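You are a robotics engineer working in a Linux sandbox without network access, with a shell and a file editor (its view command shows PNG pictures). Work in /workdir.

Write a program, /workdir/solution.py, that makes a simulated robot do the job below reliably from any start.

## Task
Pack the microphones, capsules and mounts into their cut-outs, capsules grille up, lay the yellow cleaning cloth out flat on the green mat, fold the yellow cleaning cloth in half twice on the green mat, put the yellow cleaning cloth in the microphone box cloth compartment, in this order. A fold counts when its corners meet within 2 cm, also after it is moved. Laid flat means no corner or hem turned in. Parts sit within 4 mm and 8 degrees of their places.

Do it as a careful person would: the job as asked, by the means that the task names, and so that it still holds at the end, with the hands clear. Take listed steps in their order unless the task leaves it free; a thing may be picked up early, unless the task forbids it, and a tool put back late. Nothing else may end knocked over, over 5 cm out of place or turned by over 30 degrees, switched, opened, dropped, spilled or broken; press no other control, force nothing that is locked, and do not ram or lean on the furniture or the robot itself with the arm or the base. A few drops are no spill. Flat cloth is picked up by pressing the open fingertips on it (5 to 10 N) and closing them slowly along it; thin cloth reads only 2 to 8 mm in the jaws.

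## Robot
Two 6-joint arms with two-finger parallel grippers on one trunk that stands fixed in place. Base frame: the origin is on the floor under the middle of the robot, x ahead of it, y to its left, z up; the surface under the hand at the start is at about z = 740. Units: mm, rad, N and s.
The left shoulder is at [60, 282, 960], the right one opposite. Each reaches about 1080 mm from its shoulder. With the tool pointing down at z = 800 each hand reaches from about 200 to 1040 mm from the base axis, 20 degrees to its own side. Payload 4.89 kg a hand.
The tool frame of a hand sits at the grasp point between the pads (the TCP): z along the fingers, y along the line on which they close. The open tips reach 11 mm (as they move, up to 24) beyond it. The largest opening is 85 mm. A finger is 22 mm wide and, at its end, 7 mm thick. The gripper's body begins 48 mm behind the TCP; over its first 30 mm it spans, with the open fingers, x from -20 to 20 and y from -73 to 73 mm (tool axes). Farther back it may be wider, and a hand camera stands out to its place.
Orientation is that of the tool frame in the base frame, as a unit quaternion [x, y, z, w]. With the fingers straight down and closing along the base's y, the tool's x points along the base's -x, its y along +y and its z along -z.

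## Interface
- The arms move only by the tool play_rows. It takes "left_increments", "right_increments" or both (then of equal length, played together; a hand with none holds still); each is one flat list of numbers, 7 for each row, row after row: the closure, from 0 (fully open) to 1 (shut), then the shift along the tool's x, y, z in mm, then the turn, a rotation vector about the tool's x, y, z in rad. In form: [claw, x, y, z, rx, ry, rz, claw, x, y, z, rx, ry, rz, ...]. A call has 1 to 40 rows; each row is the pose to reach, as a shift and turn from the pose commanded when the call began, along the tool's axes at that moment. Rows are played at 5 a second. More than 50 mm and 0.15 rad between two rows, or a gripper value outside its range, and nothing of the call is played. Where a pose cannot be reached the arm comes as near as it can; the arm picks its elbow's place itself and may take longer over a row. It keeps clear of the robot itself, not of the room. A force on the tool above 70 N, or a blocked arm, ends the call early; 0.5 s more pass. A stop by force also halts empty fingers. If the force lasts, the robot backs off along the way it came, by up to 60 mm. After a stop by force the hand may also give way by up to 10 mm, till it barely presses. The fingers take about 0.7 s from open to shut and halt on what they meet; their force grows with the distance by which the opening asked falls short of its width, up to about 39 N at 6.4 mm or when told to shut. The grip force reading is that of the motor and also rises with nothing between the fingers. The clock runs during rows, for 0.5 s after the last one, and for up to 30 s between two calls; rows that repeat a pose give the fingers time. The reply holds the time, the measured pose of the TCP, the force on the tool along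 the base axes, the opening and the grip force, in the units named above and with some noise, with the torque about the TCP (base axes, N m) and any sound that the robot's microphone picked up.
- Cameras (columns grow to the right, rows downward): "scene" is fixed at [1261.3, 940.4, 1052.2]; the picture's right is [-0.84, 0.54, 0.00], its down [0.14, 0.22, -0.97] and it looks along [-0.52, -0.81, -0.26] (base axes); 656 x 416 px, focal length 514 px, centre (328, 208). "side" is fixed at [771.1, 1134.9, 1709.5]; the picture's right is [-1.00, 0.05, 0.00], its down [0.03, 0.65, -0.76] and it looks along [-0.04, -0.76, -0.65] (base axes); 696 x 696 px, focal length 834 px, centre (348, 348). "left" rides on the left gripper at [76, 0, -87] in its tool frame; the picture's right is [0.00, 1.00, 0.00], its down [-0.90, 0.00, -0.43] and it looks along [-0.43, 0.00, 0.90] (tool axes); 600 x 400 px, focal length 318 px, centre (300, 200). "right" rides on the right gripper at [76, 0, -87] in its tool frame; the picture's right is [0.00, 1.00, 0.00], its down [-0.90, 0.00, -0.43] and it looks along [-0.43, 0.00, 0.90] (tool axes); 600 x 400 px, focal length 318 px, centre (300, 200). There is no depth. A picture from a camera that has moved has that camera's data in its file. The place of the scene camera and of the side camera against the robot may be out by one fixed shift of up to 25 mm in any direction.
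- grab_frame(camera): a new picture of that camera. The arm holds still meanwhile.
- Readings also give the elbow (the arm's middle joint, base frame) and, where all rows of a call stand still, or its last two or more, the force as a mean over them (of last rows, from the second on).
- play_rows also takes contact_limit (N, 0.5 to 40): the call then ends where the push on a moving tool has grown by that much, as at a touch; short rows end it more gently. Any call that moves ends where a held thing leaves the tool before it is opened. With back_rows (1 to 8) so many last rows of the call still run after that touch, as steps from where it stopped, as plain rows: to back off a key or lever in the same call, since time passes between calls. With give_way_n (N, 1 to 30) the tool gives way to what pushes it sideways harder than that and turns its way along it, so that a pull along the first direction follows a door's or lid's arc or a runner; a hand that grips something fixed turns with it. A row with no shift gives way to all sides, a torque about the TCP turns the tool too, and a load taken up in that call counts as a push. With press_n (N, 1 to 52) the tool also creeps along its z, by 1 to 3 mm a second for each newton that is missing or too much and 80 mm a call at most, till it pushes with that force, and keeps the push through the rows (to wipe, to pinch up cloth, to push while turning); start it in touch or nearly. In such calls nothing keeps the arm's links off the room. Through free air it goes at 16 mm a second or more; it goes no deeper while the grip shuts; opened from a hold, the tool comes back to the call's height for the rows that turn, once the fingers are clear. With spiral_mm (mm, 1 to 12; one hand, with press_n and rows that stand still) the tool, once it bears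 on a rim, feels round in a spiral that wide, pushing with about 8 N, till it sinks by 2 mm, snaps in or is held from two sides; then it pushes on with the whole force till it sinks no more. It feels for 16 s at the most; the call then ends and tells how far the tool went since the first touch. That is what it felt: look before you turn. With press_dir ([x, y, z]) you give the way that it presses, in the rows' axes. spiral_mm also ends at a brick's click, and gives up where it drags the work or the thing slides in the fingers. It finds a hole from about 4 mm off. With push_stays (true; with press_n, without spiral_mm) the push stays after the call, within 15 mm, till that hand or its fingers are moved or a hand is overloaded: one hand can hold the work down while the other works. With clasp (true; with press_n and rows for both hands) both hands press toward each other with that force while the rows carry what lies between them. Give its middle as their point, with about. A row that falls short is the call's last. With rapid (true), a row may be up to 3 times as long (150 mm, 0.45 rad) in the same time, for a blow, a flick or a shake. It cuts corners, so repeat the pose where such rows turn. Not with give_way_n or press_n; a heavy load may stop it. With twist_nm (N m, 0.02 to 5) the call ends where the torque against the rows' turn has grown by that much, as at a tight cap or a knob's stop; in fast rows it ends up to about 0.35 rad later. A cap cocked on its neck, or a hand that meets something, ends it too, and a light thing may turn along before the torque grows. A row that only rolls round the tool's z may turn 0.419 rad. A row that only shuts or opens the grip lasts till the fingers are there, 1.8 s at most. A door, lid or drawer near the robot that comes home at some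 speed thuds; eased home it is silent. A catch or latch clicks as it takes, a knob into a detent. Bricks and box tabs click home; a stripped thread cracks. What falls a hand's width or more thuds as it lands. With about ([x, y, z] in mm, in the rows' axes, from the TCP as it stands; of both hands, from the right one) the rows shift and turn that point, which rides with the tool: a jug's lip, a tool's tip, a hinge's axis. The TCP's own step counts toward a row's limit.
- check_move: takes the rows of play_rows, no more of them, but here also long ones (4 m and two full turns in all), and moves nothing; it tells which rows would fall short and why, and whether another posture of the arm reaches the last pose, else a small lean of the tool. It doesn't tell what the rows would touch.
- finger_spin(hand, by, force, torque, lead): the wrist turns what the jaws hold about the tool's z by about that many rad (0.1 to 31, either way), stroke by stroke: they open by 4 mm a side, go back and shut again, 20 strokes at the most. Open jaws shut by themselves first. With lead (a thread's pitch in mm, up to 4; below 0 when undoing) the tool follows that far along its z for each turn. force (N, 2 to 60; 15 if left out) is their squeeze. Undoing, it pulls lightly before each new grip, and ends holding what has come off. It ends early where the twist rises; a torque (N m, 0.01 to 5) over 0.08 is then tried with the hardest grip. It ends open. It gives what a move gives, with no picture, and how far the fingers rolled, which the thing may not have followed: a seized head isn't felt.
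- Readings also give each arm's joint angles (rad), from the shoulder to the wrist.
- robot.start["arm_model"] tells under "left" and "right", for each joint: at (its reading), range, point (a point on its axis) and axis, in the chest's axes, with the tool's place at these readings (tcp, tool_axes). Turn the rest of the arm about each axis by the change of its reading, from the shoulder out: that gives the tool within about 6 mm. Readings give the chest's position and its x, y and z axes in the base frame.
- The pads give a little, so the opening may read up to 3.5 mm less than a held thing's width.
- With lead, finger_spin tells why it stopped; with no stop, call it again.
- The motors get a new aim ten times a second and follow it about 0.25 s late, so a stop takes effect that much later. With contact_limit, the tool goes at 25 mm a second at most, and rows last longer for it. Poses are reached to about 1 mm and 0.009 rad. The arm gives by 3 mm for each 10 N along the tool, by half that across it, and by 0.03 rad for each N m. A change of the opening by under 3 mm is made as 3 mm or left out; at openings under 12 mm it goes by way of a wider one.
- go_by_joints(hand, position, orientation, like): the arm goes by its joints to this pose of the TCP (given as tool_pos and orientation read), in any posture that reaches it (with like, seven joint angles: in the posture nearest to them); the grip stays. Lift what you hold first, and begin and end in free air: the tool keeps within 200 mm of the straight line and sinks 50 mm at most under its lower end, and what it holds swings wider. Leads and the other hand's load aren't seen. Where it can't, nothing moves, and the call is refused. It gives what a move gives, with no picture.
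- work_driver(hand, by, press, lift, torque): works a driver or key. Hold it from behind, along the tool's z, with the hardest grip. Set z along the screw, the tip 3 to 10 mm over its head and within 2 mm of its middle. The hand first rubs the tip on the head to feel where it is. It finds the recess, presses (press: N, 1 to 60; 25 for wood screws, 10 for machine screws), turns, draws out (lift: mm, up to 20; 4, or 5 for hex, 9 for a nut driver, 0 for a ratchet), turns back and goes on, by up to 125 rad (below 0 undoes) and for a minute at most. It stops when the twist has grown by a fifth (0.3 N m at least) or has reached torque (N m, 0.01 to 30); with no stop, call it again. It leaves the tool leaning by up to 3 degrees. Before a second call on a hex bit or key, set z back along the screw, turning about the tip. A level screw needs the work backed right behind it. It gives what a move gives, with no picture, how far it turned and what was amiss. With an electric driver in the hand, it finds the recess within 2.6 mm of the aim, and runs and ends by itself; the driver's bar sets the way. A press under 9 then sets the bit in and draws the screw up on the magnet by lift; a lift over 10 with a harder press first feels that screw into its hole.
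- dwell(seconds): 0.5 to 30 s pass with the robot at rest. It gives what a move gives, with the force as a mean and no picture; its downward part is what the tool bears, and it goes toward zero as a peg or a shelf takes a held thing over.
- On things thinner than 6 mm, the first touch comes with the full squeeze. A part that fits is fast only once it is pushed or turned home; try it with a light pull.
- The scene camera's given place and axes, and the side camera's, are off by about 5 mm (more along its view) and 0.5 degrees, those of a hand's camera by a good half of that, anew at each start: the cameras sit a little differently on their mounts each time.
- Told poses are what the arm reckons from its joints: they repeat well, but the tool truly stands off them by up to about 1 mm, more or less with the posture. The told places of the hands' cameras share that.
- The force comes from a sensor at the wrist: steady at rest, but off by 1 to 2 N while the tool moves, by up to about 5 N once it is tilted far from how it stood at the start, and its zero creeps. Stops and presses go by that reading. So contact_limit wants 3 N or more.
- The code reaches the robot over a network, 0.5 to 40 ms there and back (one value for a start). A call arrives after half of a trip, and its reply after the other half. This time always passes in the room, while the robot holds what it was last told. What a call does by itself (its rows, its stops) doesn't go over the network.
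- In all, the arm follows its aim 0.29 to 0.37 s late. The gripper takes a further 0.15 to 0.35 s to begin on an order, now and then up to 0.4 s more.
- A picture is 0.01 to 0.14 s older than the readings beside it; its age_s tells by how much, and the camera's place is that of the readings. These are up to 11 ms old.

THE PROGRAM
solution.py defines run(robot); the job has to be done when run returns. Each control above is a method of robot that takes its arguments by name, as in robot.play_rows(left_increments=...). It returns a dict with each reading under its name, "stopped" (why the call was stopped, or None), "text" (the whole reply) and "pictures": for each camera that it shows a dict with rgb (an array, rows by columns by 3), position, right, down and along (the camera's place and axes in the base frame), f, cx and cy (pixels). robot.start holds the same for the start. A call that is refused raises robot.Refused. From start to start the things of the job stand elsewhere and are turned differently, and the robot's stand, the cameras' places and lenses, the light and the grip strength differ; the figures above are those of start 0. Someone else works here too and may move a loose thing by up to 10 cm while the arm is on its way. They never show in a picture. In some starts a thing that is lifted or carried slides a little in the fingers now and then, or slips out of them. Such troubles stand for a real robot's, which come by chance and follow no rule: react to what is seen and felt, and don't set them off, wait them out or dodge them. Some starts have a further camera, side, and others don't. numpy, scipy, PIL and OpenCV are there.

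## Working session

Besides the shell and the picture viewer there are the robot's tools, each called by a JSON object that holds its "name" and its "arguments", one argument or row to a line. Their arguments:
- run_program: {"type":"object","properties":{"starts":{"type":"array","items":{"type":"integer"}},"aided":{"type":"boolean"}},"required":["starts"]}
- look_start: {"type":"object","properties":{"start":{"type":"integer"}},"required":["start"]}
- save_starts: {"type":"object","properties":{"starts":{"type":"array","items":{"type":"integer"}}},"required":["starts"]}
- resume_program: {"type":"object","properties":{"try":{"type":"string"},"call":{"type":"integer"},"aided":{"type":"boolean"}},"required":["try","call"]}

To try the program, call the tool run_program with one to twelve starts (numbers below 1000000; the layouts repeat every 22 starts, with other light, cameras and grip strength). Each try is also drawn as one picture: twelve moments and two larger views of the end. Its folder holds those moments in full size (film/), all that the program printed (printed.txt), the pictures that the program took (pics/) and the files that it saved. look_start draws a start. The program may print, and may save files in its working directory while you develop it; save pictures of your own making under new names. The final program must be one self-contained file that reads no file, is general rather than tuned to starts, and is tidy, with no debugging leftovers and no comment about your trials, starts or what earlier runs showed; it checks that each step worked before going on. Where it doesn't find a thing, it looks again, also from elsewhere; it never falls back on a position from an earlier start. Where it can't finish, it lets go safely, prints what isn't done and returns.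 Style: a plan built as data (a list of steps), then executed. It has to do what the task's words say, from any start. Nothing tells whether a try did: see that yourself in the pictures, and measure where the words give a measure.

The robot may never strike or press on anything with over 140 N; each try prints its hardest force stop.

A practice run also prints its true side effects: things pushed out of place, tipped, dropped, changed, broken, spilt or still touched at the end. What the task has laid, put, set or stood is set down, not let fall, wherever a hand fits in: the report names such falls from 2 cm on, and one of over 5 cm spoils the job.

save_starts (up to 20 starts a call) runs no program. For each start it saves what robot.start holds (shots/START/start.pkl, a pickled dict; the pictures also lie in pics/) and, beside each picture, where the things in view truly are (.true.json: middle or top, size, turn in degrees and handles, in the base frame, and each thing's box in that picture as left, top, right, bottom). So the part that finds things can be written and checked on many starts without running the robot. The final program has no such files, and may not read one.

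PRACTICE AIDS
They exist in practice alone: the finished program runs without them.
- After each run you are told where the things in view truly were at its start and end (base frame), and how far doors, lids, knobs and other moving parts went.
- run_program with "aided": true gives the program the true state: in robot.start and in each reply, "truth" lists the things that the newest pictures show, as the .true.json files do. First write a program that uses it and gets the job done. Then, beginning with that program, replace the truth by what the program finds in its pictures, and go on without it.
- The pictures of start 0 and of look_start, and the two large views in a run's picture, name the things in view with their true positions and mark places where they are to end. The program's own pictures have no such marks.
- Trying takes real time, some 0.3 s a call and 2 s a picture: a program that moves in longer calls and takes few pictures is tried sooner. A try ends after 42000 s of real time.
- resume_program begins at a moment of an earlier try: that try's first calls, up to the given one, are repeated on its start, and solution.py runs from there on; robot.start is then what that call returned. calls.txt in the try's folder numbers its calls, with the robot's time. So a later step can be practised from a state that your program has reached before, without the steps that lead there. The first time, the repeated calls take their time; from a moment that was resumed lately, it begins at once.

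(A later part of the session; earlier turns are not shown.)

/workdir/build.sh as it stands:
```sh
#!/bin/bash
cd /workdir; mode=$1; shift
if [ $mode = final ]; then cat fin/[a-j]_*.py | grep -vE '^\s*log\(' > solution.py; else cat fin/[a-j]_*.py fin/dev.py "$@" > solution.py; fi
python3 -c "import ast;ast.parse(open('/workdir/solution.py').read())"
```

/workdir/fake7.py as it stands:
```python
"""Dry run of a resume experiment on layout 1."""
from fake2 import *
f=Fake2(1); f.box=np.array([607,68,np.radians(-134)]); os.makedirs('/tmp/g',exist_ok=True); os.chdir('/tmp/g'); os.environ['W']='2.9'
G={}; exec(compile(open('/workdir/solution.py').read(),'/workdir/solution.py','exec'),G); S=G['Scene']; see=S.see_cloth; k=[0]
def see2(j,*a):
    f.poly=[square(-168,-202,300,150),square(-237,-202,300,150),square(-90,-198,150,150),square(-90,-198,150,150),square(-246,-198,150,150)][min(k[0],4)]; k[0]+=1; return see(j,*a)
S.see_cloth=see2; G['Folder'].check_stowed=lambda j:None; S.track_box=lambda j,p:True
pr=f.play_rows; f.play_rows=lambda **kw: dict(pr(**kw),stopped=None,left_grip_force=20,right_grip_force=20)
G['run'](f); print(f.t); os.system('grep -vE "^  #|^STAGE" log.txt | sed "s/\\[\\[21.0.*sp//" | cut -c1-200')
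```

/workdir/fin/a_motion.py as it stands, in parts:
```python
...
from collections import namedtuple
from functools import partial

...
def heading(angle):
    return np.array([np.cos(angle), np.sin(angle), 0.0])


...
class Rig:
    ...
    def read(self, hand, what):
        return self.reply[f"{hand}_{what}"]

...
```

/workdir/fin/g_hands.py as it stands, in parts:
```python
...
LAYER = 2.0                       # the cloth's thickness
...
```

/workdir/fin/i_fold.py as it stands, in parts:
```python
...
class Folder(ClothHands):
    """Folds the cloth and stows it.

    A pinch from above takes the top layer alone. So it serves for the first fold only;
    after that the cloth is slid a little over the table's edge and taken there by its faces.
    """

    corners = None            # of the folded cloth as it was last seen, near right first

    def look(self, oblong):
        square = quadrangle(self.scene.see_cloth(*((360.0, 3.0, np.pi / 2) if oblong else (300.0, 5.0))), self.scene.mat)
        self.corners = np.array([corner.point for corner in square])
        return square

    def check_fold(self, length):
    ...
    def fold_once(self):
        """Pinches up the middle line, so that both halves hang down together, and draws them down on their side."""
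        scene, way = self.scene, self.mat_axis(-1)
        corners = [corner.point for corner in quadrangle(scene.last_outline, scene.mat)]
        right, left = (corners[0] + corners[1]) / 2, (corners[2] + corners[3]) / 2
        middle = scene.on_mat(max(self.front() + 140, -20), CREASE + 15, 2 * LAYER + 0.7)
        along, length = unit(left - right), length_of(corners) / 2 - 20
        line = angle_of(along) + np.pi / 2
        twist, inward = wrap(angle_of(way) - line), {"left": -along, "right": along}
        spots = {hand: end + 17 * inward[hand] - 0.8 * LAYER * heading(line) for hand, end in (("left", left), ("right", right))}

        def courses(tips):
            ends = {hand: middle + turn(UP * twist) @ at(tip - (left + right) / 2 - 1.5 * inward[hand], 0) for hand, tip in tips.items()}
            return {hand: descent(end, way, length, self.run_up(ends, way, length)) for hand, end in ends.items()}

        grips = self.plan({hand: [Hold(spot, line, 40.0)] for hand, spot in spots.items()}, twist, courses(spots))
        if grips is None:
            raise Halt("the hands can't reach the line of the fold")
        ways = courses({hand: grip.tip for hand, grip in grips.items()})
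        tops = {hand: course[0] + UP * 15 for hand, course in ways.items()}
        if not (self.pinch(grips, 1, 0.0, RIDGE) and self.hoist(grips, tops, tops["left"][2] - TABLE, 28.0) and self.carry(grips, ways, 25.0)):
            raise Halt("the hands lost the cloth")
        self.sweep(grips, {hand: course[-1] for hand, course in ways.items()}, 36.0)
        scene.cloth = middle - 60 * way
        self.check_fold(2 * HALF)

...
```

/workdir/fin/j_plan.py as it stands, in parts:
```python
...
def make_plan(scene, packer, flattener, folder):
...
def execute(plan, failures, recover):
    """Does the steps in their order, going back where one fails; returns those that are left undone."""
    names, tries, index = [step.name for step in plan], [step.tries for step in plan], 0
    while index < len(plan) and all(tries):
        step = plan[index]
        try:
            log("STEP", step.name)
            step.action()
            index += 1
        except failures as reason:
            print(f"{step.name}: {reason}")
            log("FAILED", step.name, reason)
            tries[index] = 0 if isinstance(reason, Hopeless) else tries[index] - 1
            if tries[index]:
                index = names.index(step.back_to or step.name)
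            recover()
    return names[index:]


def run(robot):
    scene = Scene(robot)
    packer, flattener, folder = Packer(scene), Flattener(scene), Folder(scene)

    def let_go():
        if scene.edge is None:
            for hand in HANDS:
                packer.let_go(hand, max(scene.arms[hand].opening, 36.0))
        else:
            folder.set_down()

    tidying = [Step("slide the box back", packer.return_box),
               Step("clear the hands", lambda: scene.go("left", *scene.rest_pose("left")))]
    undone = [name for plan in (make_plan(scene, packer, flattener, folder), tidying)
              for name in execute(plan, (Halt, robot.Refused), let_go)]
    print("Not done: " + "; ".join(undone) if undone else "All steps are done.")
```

```bash
cd /workdir && python3 - <<'E'
def sub(f,a,b):
    s=open(f).read(); assert s.count(a)==1,(f,a,s.count(a)); open(f,'w').write(s.replace(a,b))
f='fin/i_fold.py'
sub(f,'''        spots = {hand: end + 17 * inward[hand] - 0.8 * LAYER * heading(line) for hand, end in (("left", left), ("right", right))}
''','''        allowance = -0.8 * LAYER * heading(line)          # the upper half has the longer way round the crease
        spots = {"left": left - along * 17 + allowance, "right": right + along * 17 + allowance}
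''')
sub(f,'''    after that the cloth is slid a little over the table's edge and taken there by its faces.
''','''    after that the cloth is slid a little over the table's edge and taken there by its faces.
    It is carried to the box by the side with its four corners, so that these stay together.
''')
f='fin/j_plan.py'
sub(f,'''            recover()
''','''            with suppress(*failures):
                recover()
''')
sub(f,'''    undone = [name for plan in (make_plan(scene, packer, flattener, folder), tidying)
              for name in execute(plan, (Halt, robot.Refused), let_go)]
''','''    failures = (Halt, robot.Refused, ValueError, IndexError, cv2.error)       # the last three from shapes that can't be fitted
    undone = [name for plan in (make_plan(scene, packer, flattener, folder), tidying) for name in execute(plan, failures, let_go)]
''')
sub('fin/a_motion.py','from functools import partial','from contextlib import suppress\nfrom functools import partial')
E
./build.sh dev && OMP_NUM_THREADS=1 python3 fake6.py 2>&1 | cut -c1-330
```

```text
0 t=340 cpu=37 parking [ -55.  -421.1] [ 75.5 -41.7 -62.9   0. ]; edge -213.0; DRAW; S-1 -36; S1 90; S1 0; S-1 0; POSES [0.22, 0.15]; POSES [0.3, 0.5]; POSES [0.12]; POSES [0.22, 0.15]; POSES [0.22, 0.15]; POSES [0.27, 0.21]; STOW -4 180 -0.5
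1 t=349 cpu=30 parking [  61.5 -365.4] [143.4 -94.7 -10.  -10. ]; edge -213.0; DRAW; S-1 -36; S1 90; S1 0; S-1 0; POSES [0.22, 0.15]; POSES [0.14, 0.5]; POSES [0.13]; POSES [0.19, 0.2]; POSES [0.19, 0.2]; POSES [0.2, 0.52]; STOW 91 0 0.5
2 t=352 cpu=28 parking [  -3.7 -373.7] [ 257.6 -166.9  -39.6  -20. ]; edge -213.0; DRAW; S-1 -36; S1 90; S1 0; S-1 0; POSES [0.22, 0.15]; POSES [0.14, 0.5]; POSES [0.13]; POSES [0.19, 0.2]; POSES [0.19, 0.2]; POSES [0.2, 0.52]; STOW 93 0 0.5
3 t=351 cpu=31 parking [  60.5 -368. ] [ 186.4 -127.3   -0.1   -5. ]; edge -213.0; DRAW; S-1 -36; S1 90; S1 0; S-1 0; POSES [0.22, 0.15]; POSES [0.14, 0.5]; POSES [0.13]; POSES [0.19, 0.2]; POSES [0.19, 0.2]; POSES [0.2, 0.52]; STOW 93 0 0.5
4 t=346 cpu=27 parking [   9.1 -367.7] [153.7 -85.6 -64.3  10. ]; edge -213.0; DRAW; S-1 -36; S1 90; S1 0; S-1 0; POSES [0.22, 0.15]; POSES [0.3, 0.5]; POSES [0.12]; POSES [0.22, 0.15]; POSES [0.22, 0.15]; POSES [0.18, 0.34]; STOW 92 0 0.5
5 t=349 cpu=26 parking [  12.5 -371.8] [ 403.8 -149.2   -0.7   70. ]; edge -213.0; DRAW; S-1 -36; S1 90; S1 0; S-1 0; POSES [0.22, 0.15]; POSES [0.3, 0.5]; POSES [0.12]; POSES [0.22, 0.15]; POSES [0.22, 0.15]; POSES [0.18, 0.34]; STOW 93 0 0.5
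6 t=347 cpu=24 parking [ -24.1 -366. ] [ 188.9 -108.9 -108.9   10. ]; edge -213.0; DRAW; S-1 -36; S1 90; S1 0; S-1 0; POSES [0.22, 0.15]; POSES [0.3, 0.5]; POSES [0.12]; POSES [0.22, 0.15]; POSES [0.22, 0.15]; POSES [0.18, 0.33]; STOW 90 180 0.5
7 t=345 cpu=29 parking [ -35.8 -426.6] [ 343.8 -163.9 -121.8  -40. ]; edge -213.0; DRAW; S-1 -36; S1 90; S1 0; S-1 0; POSES [0.22, 0.15]; POSES [0.3, 0.5]; POSES [0.12]; POSES [0.22, 0.15]; POSES [0.22, 0.15]; POSES [0.27, 0.21]; STOW -9 0 -0.5
8 t=348 cpu=31 parking [  11.5 -364.7] [ 204.1 -126.6   21.9  -10. ]; edge -213.0; DRAW; S-1 -36; S1 90; S1 0; S-1 0; POSES [0.22, 0.15]; POSES [0.3, 0.5]; POSES [0.12]; POSES [0.22, 0.15]; POSES [0.22, 0.15]; POSES [0.18, 0.34]; STOW 92 0 0.5
9 t=369 cpu=30 parking [  55.2 -365.1] [275.7 -84.8 -42.5 -50. ]; edge -213.0; DRAW; S-1 -36; S1 90; S1 0; S-1 0; POSES [0.22, 0.15]; POSES [0.14, 0.5]; POSES [0.12]; POSES [0.19, 0.2]; POSES [0.19, 0.2]; POSES [0.19, 0.2]; POSES [0.2, 0.52]; STOW 91 0 0.5
10 t=355 cpu=42 parking [ 115.8 -364.7] [288.9 -91.9 -91.9  40. ]; edge -213.0; DRAW; S-1 -36; S1 90; S1 0; S-1 0; POSES [0.22, 0.15]; POSES [0.41, 0.6]; POSES [0.12]; POSES [0.19, 0.2]; POSES [0.22, 0.15]; POSES [0.17, 0.43]; STOW 92 180 0.5
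11 t=354 cpu=24 parking [ 156.5 -363.4] [ 294.2  -43.  -106.8  -45. ]; edge -213.0; DRAW; S-1 -36; S1 90; S1 0; S-1 0; POSES [0.22, 0.15]; POSES [0.14, 0.5]; POSES [0.13]; POSES [0.19, 0.2]; POSES [0.19, 0.2]; POSES [0.2, 0.52]; STOW 92 180 0.5
12 t=369 cpu=23 parking [ -16.3 -375.3] [ 309.6 -106.7  -43.2  -50. ]; edge -213.0; DRAW; S-1 -36; S1 90; S1 0; S-1 0; POSES [0.22, 0.15]; POSES [0.14, 0.5]; POSES [0.12]; POSES [0.19, 0.2]; POSES [0.19, 0.2]; POSES [0.19, 0.2]; POSES [0.2, 0.52]; STOW 95 0 0.5
13 t=376 cpu=27 parking [  90.3 -369.1] [ 66.5 -24.  -24.    0. ]; edge -213.0; DRAW; S-1 -36; S1 90; S1 0; S-1 0; POSES [0.22, 0.15]; POSES [0.14, 0.5]; POSES [0.13]; POSES [0.19, 0.2]; POSES [0.19, 0.2]; POSES [0.19, 0.2]; POSES [0.19, 0.2]; POSES [0.2, 0.52]; STOW 93 180 0.5
14 t=346 cpu=25 parking [   6.3 -363.9] [351.8 -96.9 -75.6  60. ]; edge -213.0; DRAW; S-1 -36; S1 90; S1 0; S-1 0; POSES [0.22, 0.15]; POSES [0.3, 0.5]; POSES [0.12]; POSES [0.22, 0.15]; POSES [0.22, 0.15]; POSES [0.18, 0.34]; STOW 89 0 0.5
15 t=247 cpu=10 parking [  92.9 -368. ] [215.7   0.  -90.   30. ]; edge -213.0; S-1 0; S1 144; S1 90; S1 0; S-1 0; FAILED fold it in half again the robot's stand leaves the hands no room at the table's edge
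16 t=346 cpu=34 parking [  90.6 -365.9] [130.2 -42.4 -84.9   5. ]; edge -213.0; DRAW; S-1 -36; S1 90; S1 0; S-1 0; POSES [0.17, 0.2]; POSES [0.3, 0.5]; POSES [0.12]; POSES [0.22, 0.15]; POSES [0.22, 0.15]; POSES [0.18, 0.34]; STOW 92 180 0.5
17 t=343 cpu=33 parking [ -45.6 -423.7] [ 220.1 -132.9 -175.4    0. ]; edge -213.0; DRAW; S-1 -36; S1 90; S1 0; S-1 0; POSES [0.22, 0.15]; POSES [0.3, 0.5]; POSES [0.12]; POSES [0.22, 0.15]; POSES [0.22, 0.15]; POSES [0.27, 0.21]; STOW -5 180 -0.5
18 t=365 cpu=34 parking [  54.1 -366.7] [161.4 -82.   45.3   5. ]; edge -213.0; DRAW; S-1 -36; S1 90; S1 0; S-1 0; POSES [0.22, 0.15]; POSES [0.14, 0.5]; POSES [0.13]; POSES [0.19, 0.2]; POSES [0.19, 0.2]; POSES [0.19, 0.2]; POSES [0.23, 0.52]; STOW 93 0 0.5
19 t=359 cpu=21 parking [ 113.5 -365.2] [348.1 -48.1 -90.5 -65. ]; edge -213.0; FETCH left; S-1 -36; S1 90; S1 0; S-1 0; POSES [0.22, 0.15]; POSES [0.14, 0.5]; POSES [0.13]; POSES [0.19, 0.2]; POSES [0.19, 0.2]; POSES [0.23, 0.52]; STOW 92 180 0.5
20 t=343 cpu=27 parking [  87.4 -367.5] [ 92.1 -46.  -24.8  10. ]; edge -213.0; DRAW; S-1 -36; S1 90; S1 0; S-1 0; POSES [0.22, 0.16]; POSES [0.52, 0.6]; POSES [0.12]; POSES [0.22, 0.16]; POSES [0.22, 0.15]; POSES [0.19, 0.25]; STOW 91 180 0.5
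21 t=347 cpu=19 parking [  17.  -367.6] [ 250.1 -106.7  -43.2   35. ]; edge -213.0; DRAW; S-1 -36; S1 90; S1 0; S-1 0; POSES [0.22, 0.15]; POSES [0.3, 0.5]; POSES [0.12]; POSES [0.22, 0.15]; POSES [0.22, 0.15]; POSES [0.18, 0.34]; STOW 92 0 0.5
All steps are done.
All steps are done.
All steps are done.
All steps are done.
All steps are done.
All steps are done.
All steps are done.
All steps are done.
All steps are done.
All steps are done.
All steps are done.
All steps are done.
All steps are done.
All steps are done.
All steps are done.
All steps are done.
All steps are done.
All steps are done.
fold it in half again: the robot's stand leaves the hands no room at the table's edge
Not done: fold it in half again; turn its corners to the front; put it in its compartment; check the packed parts again
All steps are done.
All steps are done.
All steps are done.
```

```bash
cd /workdir && cat build.sh && ./build.sh final && wc -l solution.py && grep -n "log(\|truth\|wall\b" solution.py | head -30; python3 -c "import ast;ast.parse(open('solution.py').read());print('ok')"
```

```text
#!/bin/bash
cd /workdir; mode=$1; shift
if [ $mode = final ]; then cat fin/[a-j]_*.py | grep -vE '^\s*log\(' > solution.py; else cat fin/[a-j]_*.py fin/dev.py "$@" > solution.py; fi
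python3 -c "import ast;ast.parse(open('/workdir/solution.py').read())"
2070 solution.py
ok
```

```bash
cd /workdir && cat > names.py <<'E'
import ast,builtins,sys,symtable
src=open('solution.py').read()
top=symtable.symtable(src,'s','exec')
defined={s.get_name() for s in top.get_symbols() if s.is_assigned() or s.is_imported() or s.is_namespace()}
used=set()
def walk(t):
    for s in t.get_symbols():
        if s.is_referenced() and (s.is_global() or t is top):
            used.add(s.get_name())
            if s.get_name() not in defined and not hasattr(builtins,s.get_name()): print('undefined',s.get_name(),t.get_name())
    if t.get_type()=='function':
        for s in t.get_symbols():
            if s.is_assigned() and not s.is_referenced() and not s.is_parameter() and s.is_local() and not s.get_name().startswith('_'):
                free=any(s.get_name() in c.get_frees() for c in t.get_children() if c.get_type()=='function')
                if not free: print('unused local',s.get_name(),t.get_name())
    for c in t.get_children(): walk(c)
walk(top)
print('unused globals',sorted(defined-used))
E
python3 names.py; sed -n 1,140p solution.py
```

```text
unused local masks shows
unused local normal side
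unused local radius rings
unused local sector rings
unused local index rings
unused local outline find_mat
unused local way yellow_area
unused local angle make_room
unused local reach free_spot
unused local x free_spot
unused local y free_spot
unused local picture check
unused local first arcs
unused local last arcs
unused local shares arcs
unused local swings plan
unused local dodges plan
unused local index genexpr
unused local out pinch
unused local swings hoist
unused local out sweep
unused local arm unpinch
unused local out unpinch
unused local inward set_down
unused local half holds_at
unused local slack spread
unused local y courses
unused local combing courses
unused local run_up courses
unused local end courses
unused local side poses_along
unused local spot slide
unused local axes slide
unused local opening slide
unused local count slide_to_edge
unused local scene scoop
unused local own ways
unused local shift fold_again
unused local tilt genexpr
unused local scene flip
unused local hinge flip
unused local radius flip
unused local half into_box
unused local middle into_box
unused local let_go run
unused local failures run
unused globals ['run']
"""Packs a microphone kit, then lays out, folds and stows its cleaning cloth, guided by the hands' cameras."""
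import itertools
from collections import namedtuple
from contextlib import suppress
from functools import partial

import cv2
import numpy as np
from scipy import ndimage, optimize
from scipy.spatial.transform import Rotation

HANDS = ("left", "right")
UP = np.array([0.0, 0.0, 1.0])
TIP = 24.0            # the shut fingertips end this far beyond the TCP
FULL_OPEN = 85.0
TABLE = 740.0
CAMERA = np.array([76.0, 0.0, -87.0 - TIP])       # from the fingertips, in the tool's axes


class Halt(Exception):
    """A step cannot go on."""


class Hopeless(Halt):
    """A step cannot go on, and another try would not help."""


# ---------------------------------------------------------------- geometry and motion

def other_than(hand):
    return HANDS[hand == HANDS[0]]


def unit(v):
    return np.asarray(v, float) / max(np.linalg.norm(v), 1e-9)


def heading(angle):
    return np.array([np.cos(angle), np.sin(angle), 0.0])


def angle_of(v):
    return float(np.arctan2(v[1], v[0]))


def wrap(angle, period=2 * np.pi):
    return (angle + period / 2) % period - period / 2


def at(point, z):
    return np.array([point[0], point[1], z], float)


def turn(vector):
    return Rotation.from_rotvec(vector).as_matrix()


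def tool_down(yaw, lean=0.0):
    """Tool axes with the camera looking toward `yaw`, the fingers leaning that way by `lean`."""
    return turn(UP * yaw) @ turn([0.0, -lean, 0.0]) @ np.diag([-1.0, 1.0, -1.0])


class Arm:
    """Geometry of one arm and the pose and opening that it was last told."""
    UPPER_ARM, FOREARM = 425.0, 392.0
    LONGEST, SHORTEST, ROLL = 806.0, 170.0, 2.9

    def __init__(self, name, start):
        self.name = name
        points = np.array(start["arm_model"][name]["point"], float)
        self.base = points[0] + np.array(start["chest position"], float)
        self.offset = 135.0 * np.sign(points[0][1])
        self.opening = min(start[name + "_opening"], FULL_OPEN)
        self.sync(start)

    def sync(self, reply):
        self.axes = Rotation.from_quat(reply[self.name + "_orientation"]).as_matrix()
        self.tip = np.array(reply[self.name + "_tool_pos"], float) + TIP * self.axes[:, 2]

    def bearing(self, point):
        return angle_of(point - self.base)

    def wrist(self, tip, axes):
        """The way that the arm points, the way of the wrist's link, and the wrist's place from the shoulder."""
        last = tip - (242.0 + TIP) * axes[:, 2] - self.base
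        radius = max(np.hypot(last[0], last[1]), abs(self.offset))
        ahead = heading(angle_of(last) + np.arcsin(self.offset / radius))
        link = unit(np.cross(axes[:, 2], np.cross(UP, ahead)))
        return ahead, link, last - 100.0 * link

    def posture(self, tip, axes):
        """Distance from the shoulder to the wrist, and the roll of the last joint."""
        ahead, link, wrist = self.wrist(tip, axes)
        span = np.hypot(wrist @ ahead, wrist[2])
        return (span if wrist @ ahead > 0 else 0.0), np.arctan2(-link @ axes[:, 1], -link @ axes[:, 0])

    def reaches(self, tip, axes, margin=0.0):
        span, roll = self.posture(tip, axes)
        return self.SHORTEST + margin <= span <= self.LONGEST - margin and abs(roll) <= self.ROLL

    def stretched(self, tip, axes):
        """The axes, leaned along the arm by as little as brings the tip within reach."""
        span = self.posture(tip, axes)[0]
        if self.SHORTEST <= span <= self.LONGEST:
            return axes
        hinge = np.cross(heading(self.bearing(tip)), UP) * (1.0 if span > self.LONGEST else -1.0)
        best, least = axes, np.inf
        for lean in np.arange(0.01, 1.0, 0.01):
            leaned = turn(hinge * lean) @ axes
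            if leaned[2, 2] > -0.55:
                break
            span = self.posture(tip, leaned)[0]
            miss = max(span - self.LONGEST, self.SHORTEST - span)
            if miss < least:
                best, least = leaned, miss
            if miss <= 0:
                break
        return best

    def upright(self, point, yaw, wish=0.0, most=0.5):
        """The lean about the closing line, as near to the wish as may be, that reaches down to this point; or None."""
        for lean in sorted(np.arange(-most, most + 0.01, 0.02), key=lambda lean: abs(lean - wish)):
            if all(self.reaches(point + UP * rise, tool_down(yaw, lean), 3.0) for rise in (0, 30)):
                return lean
        return None

    def body(self, tip, axes, opening):
        """Balls (x, y, z, radius) that stand for the hand with its camera and the arm, with the room that the robot keeps round it."""
        half = opening / 2
        fingers = [(half + 4, -12, 13), (half + 10, -40, 16), (18 + 0.9 * half, -55, 20), (45 + 0.24 * half, -88, 22)]
        hand = np.array([(0, sign * y, z, radius) for y, z, radius in fingers for sign in (-1, 1)] + [
            (0, 0, -95, 32), (0, 0, -135, 42), (-45, 0, -110, 22), (*CAMERA, 24), (0, 0, -180, 45), (0, 0, -266, 55)], float)
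        hand[:, :3] = tip + hand[:, :3] @ axes.T
        ahead, _, wrist = self.wrist(tip, axes)
        end = ahead * (wrist @ ahead) + UP * wrist[2]
        span = np.clip(np.linalg.norm(end), self.SHORTEST, self.LONGEST)
        rise = np.arctan2(end[2], end @ ahead) + np.arccos(
            (self.UPPER_ARM ** 2 + span ** 2 - self.FOREARM ** 2) / (2 * self.UPPER_ARM * span))
        elbow = self.UPPER_ARM * (np.cos(rise) * ahead + np.sin(rise) * UP)
        inward = np.cross(ahead, UP) * self.offset
```

```bash
cd /workdir && cat fin/j_plan.py; head -50 fake6.py
```

```text
# ---------------------------------------------------------------- the plan

Step = namedtuple("Step", "name action tries back_to", defaults=[3, None])       # after a failure, work goes on at `back_to` or here


def make_plan(scene, packer, flattener, folder):
    packing = [Step(f"pack {kind} {number}", partial(packer.pack, kind, index))
               for kind in ("microphone", "capsule", "mount") for number, index in ((1, 1), (2, 0))]
    flatten = "lay the cloth out flat"
    return [
        Step("find the box", scene.locate_box),
        *packing,
        Step("check the packed parts", packer.check, 3, packing[0].name),
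        Step("find the mat", scene.locate_mat),
        Step("slide the box off the mat", packer.park_box),
        Step("find the table's edge", scene.locate_edge),
        Step(flatten, flattener.flatten, 6),
        Step("fold the cloth in half", folder.fold_once, 8, flatten),
        Step("fold it in half again", folder.fold_again, 6, flatten),
        Step("turn its corners to the front", folder.turn_round, 6, flatten),
        Step("put it in its compartment", folder.stow, 6, flatten),
        Step("check the packed parts again", packer.check, 1),
    ]


def execute(plan, failures, recover):
    """Does the steps in their order, going back where one fails; returns those that are left undone."""
    names, tries, index = [step.name for step in plan], [step.tries for step in plan], 0
    while index < len(plan) and all(tries):
        step = plan[index]
        try:
            log("STEP", step.name)
            step.action()
            index += 1
        except failures as reason:
            print(f"{step.name}: {reason}")
            log("FAILED", step.name, reason)
            tries[index] = 0 if isinstance(reason, Hopeless) else tries[index] - 1
            if tries[index]:
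                index = names.index(step.back_to or step.name)
            with suppress(*failures):
                recover()
    return names[index:]


def run(robot):
    scene = Scene(robot)
    packer, flattener, folder = Packer(scene), Flattener(scene), Folder(scene)

    def let_go():
        if scene.edge is None:
            for hand in HANDS:
                packer.let_go(hand, max(scene.arms[hand].opening, 36.0))
        else:
            folder.set_down()

    tidying = [Step("slide the box back", packer.return_box),
               Step("clear the hands", lambda: scene.go("left", *scene.rest_pose("left")))]
    failures = (Halt, robot.Refused, ValueError, IndexError, cv2.error)       # the last three from shapes that can't be fitted
    undone = [name for plan in (make_plan(scene, packer, flattener, folder), tidying) for name in execute(plan, failures, let_go)]
    print("Not done: " + "; ".join(undone) if undone else "All steps are done.")
"""Dry run of the final-form program on a painted world."""
from fake2 import *
import time,re
from multiprocessing import Pool
def one(n):
    f=Fake2(int(n)); d=f'/tmp/f{n}'; os.makedirs(d,exist_ok=True); os.chdir(d); os.environ['W']='2.9'
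    G={}; exec(compile(open('/workdir/solution.py').read(),'/workdir/solution.py','exec'),G); S,P,F,D=(G[k] for k in('Scene','Packer','Flattener','Folder'))
    def lb(j): j.box=f.box.copy(); j.errors['left']=np.zeros(6)
    def insp(j,a=0): f.box=j.box; return j.look('left',j.box,340)
    S.locate_box=lb; S.calibrate=lambda j,h:j.errors.setdefault(h,np.zeros(6)); S.inspect=insp; S.track_box=lambda j,p:True; P.pack=lambda j,a,b:None; P.check=lambda j:None; D.check_stowed=lambda j:None
    c=np.array(layout(n)['yellow cleaning cloth'][0]['own_corners'],float); heap=cv2.convexHull(np.float32(dv.within(f.mat,np.r_[c,[c[:3].mean(0)+[60,-10,0]]])[:,:2]))[:,0].astype(float)
    see=S.see_cloth; k=[0]; x0=-110 if n==15 else -170; y0=-184
    def ear(i):
        s=square(x0,y0,294,294); p=s[i]; return np.array([*s[:i],p+.1*(s[i-1]-p),p+.1*(s[(i+1)%4]-p),*s[i+1:]])
    polys=[heap,np.array([(x0+230,-205),(x0+260,-60),(x0+200,190),(x0+60,30)],float),ear(2),ear(0),ear(1),square(x0,y0,294,294),square(max(x0+140,-20)-150,-190,299,149),square(-239,-189,299,149),square(-89,-189,149,149),square(-173,-174,149,149),square(-240,-189,143,149)]
    def see2(j,*a):
        f.poly=polys[min(k[0],10)]; k[0]+=1; return see(j,*a)
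    S.see_cloth=see2
    pr=f.play_rows
    def pr2(**kw):
        st=None
        if kw.get('contact_limit')==3: kw['left_increments']=kw['left_increments'][:7*13]; st='touch'
        return dict(pr(**kw),stopped=st,left_grip_force=20,right_grip_force=20)
    f.play_rows=pr2; t=time.time()
    G['MOST_FAILURES']=1; G['run'](f); L=open('log.txt').read().split('\n'); out=[]
    for l in L:
        m=re.match(r'(SPREAD \S+ \S+|DRAW|FETCH \w+|POSES.*|STOW .*|edge.*|LOST.*|MEET.*|FAILED.*|Trace.*|  File.*|\w*Error.*|parking.*)',l)
        if m: out.append(m[1].replace('SPREAD ','S').replace('DRAPE True','D'))
    return f'{n} t={f.t:.0f} cpu={time.time()-t:.0f} '+'; '.join(out)[:600]
if __name__=='__main__':
    with Pool(2) as p:
        for r in p.imap(one,[int(a) for a in sys.argv[1:]] or range(22)): print(r,flush=True)
```

```bash
cd /workdir && sed "s/L=open('log.txt').read().split('\\\\n')/L=[]/" fake6.py > fake7.py && grep -n "L=\[\]" fake7.py | cut -c1-120 && OMP_NUM_THREADS=1 timeout 560 python3 fake7.py 2 5 8 13 2>&1 | tail -30; cp solution.py old/final_B.py
```

```text
25:    G['MOST_FAILURES']=1; G['run'](f); L=[]; out=[]
2 t=352 cpu=19 
5 t=349 cpu=18 
8 t=348 cpu=23 
13 t=376 cpu=24 
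All steps are done.
All steps are done.
All steps are done.
All steps are done.
```

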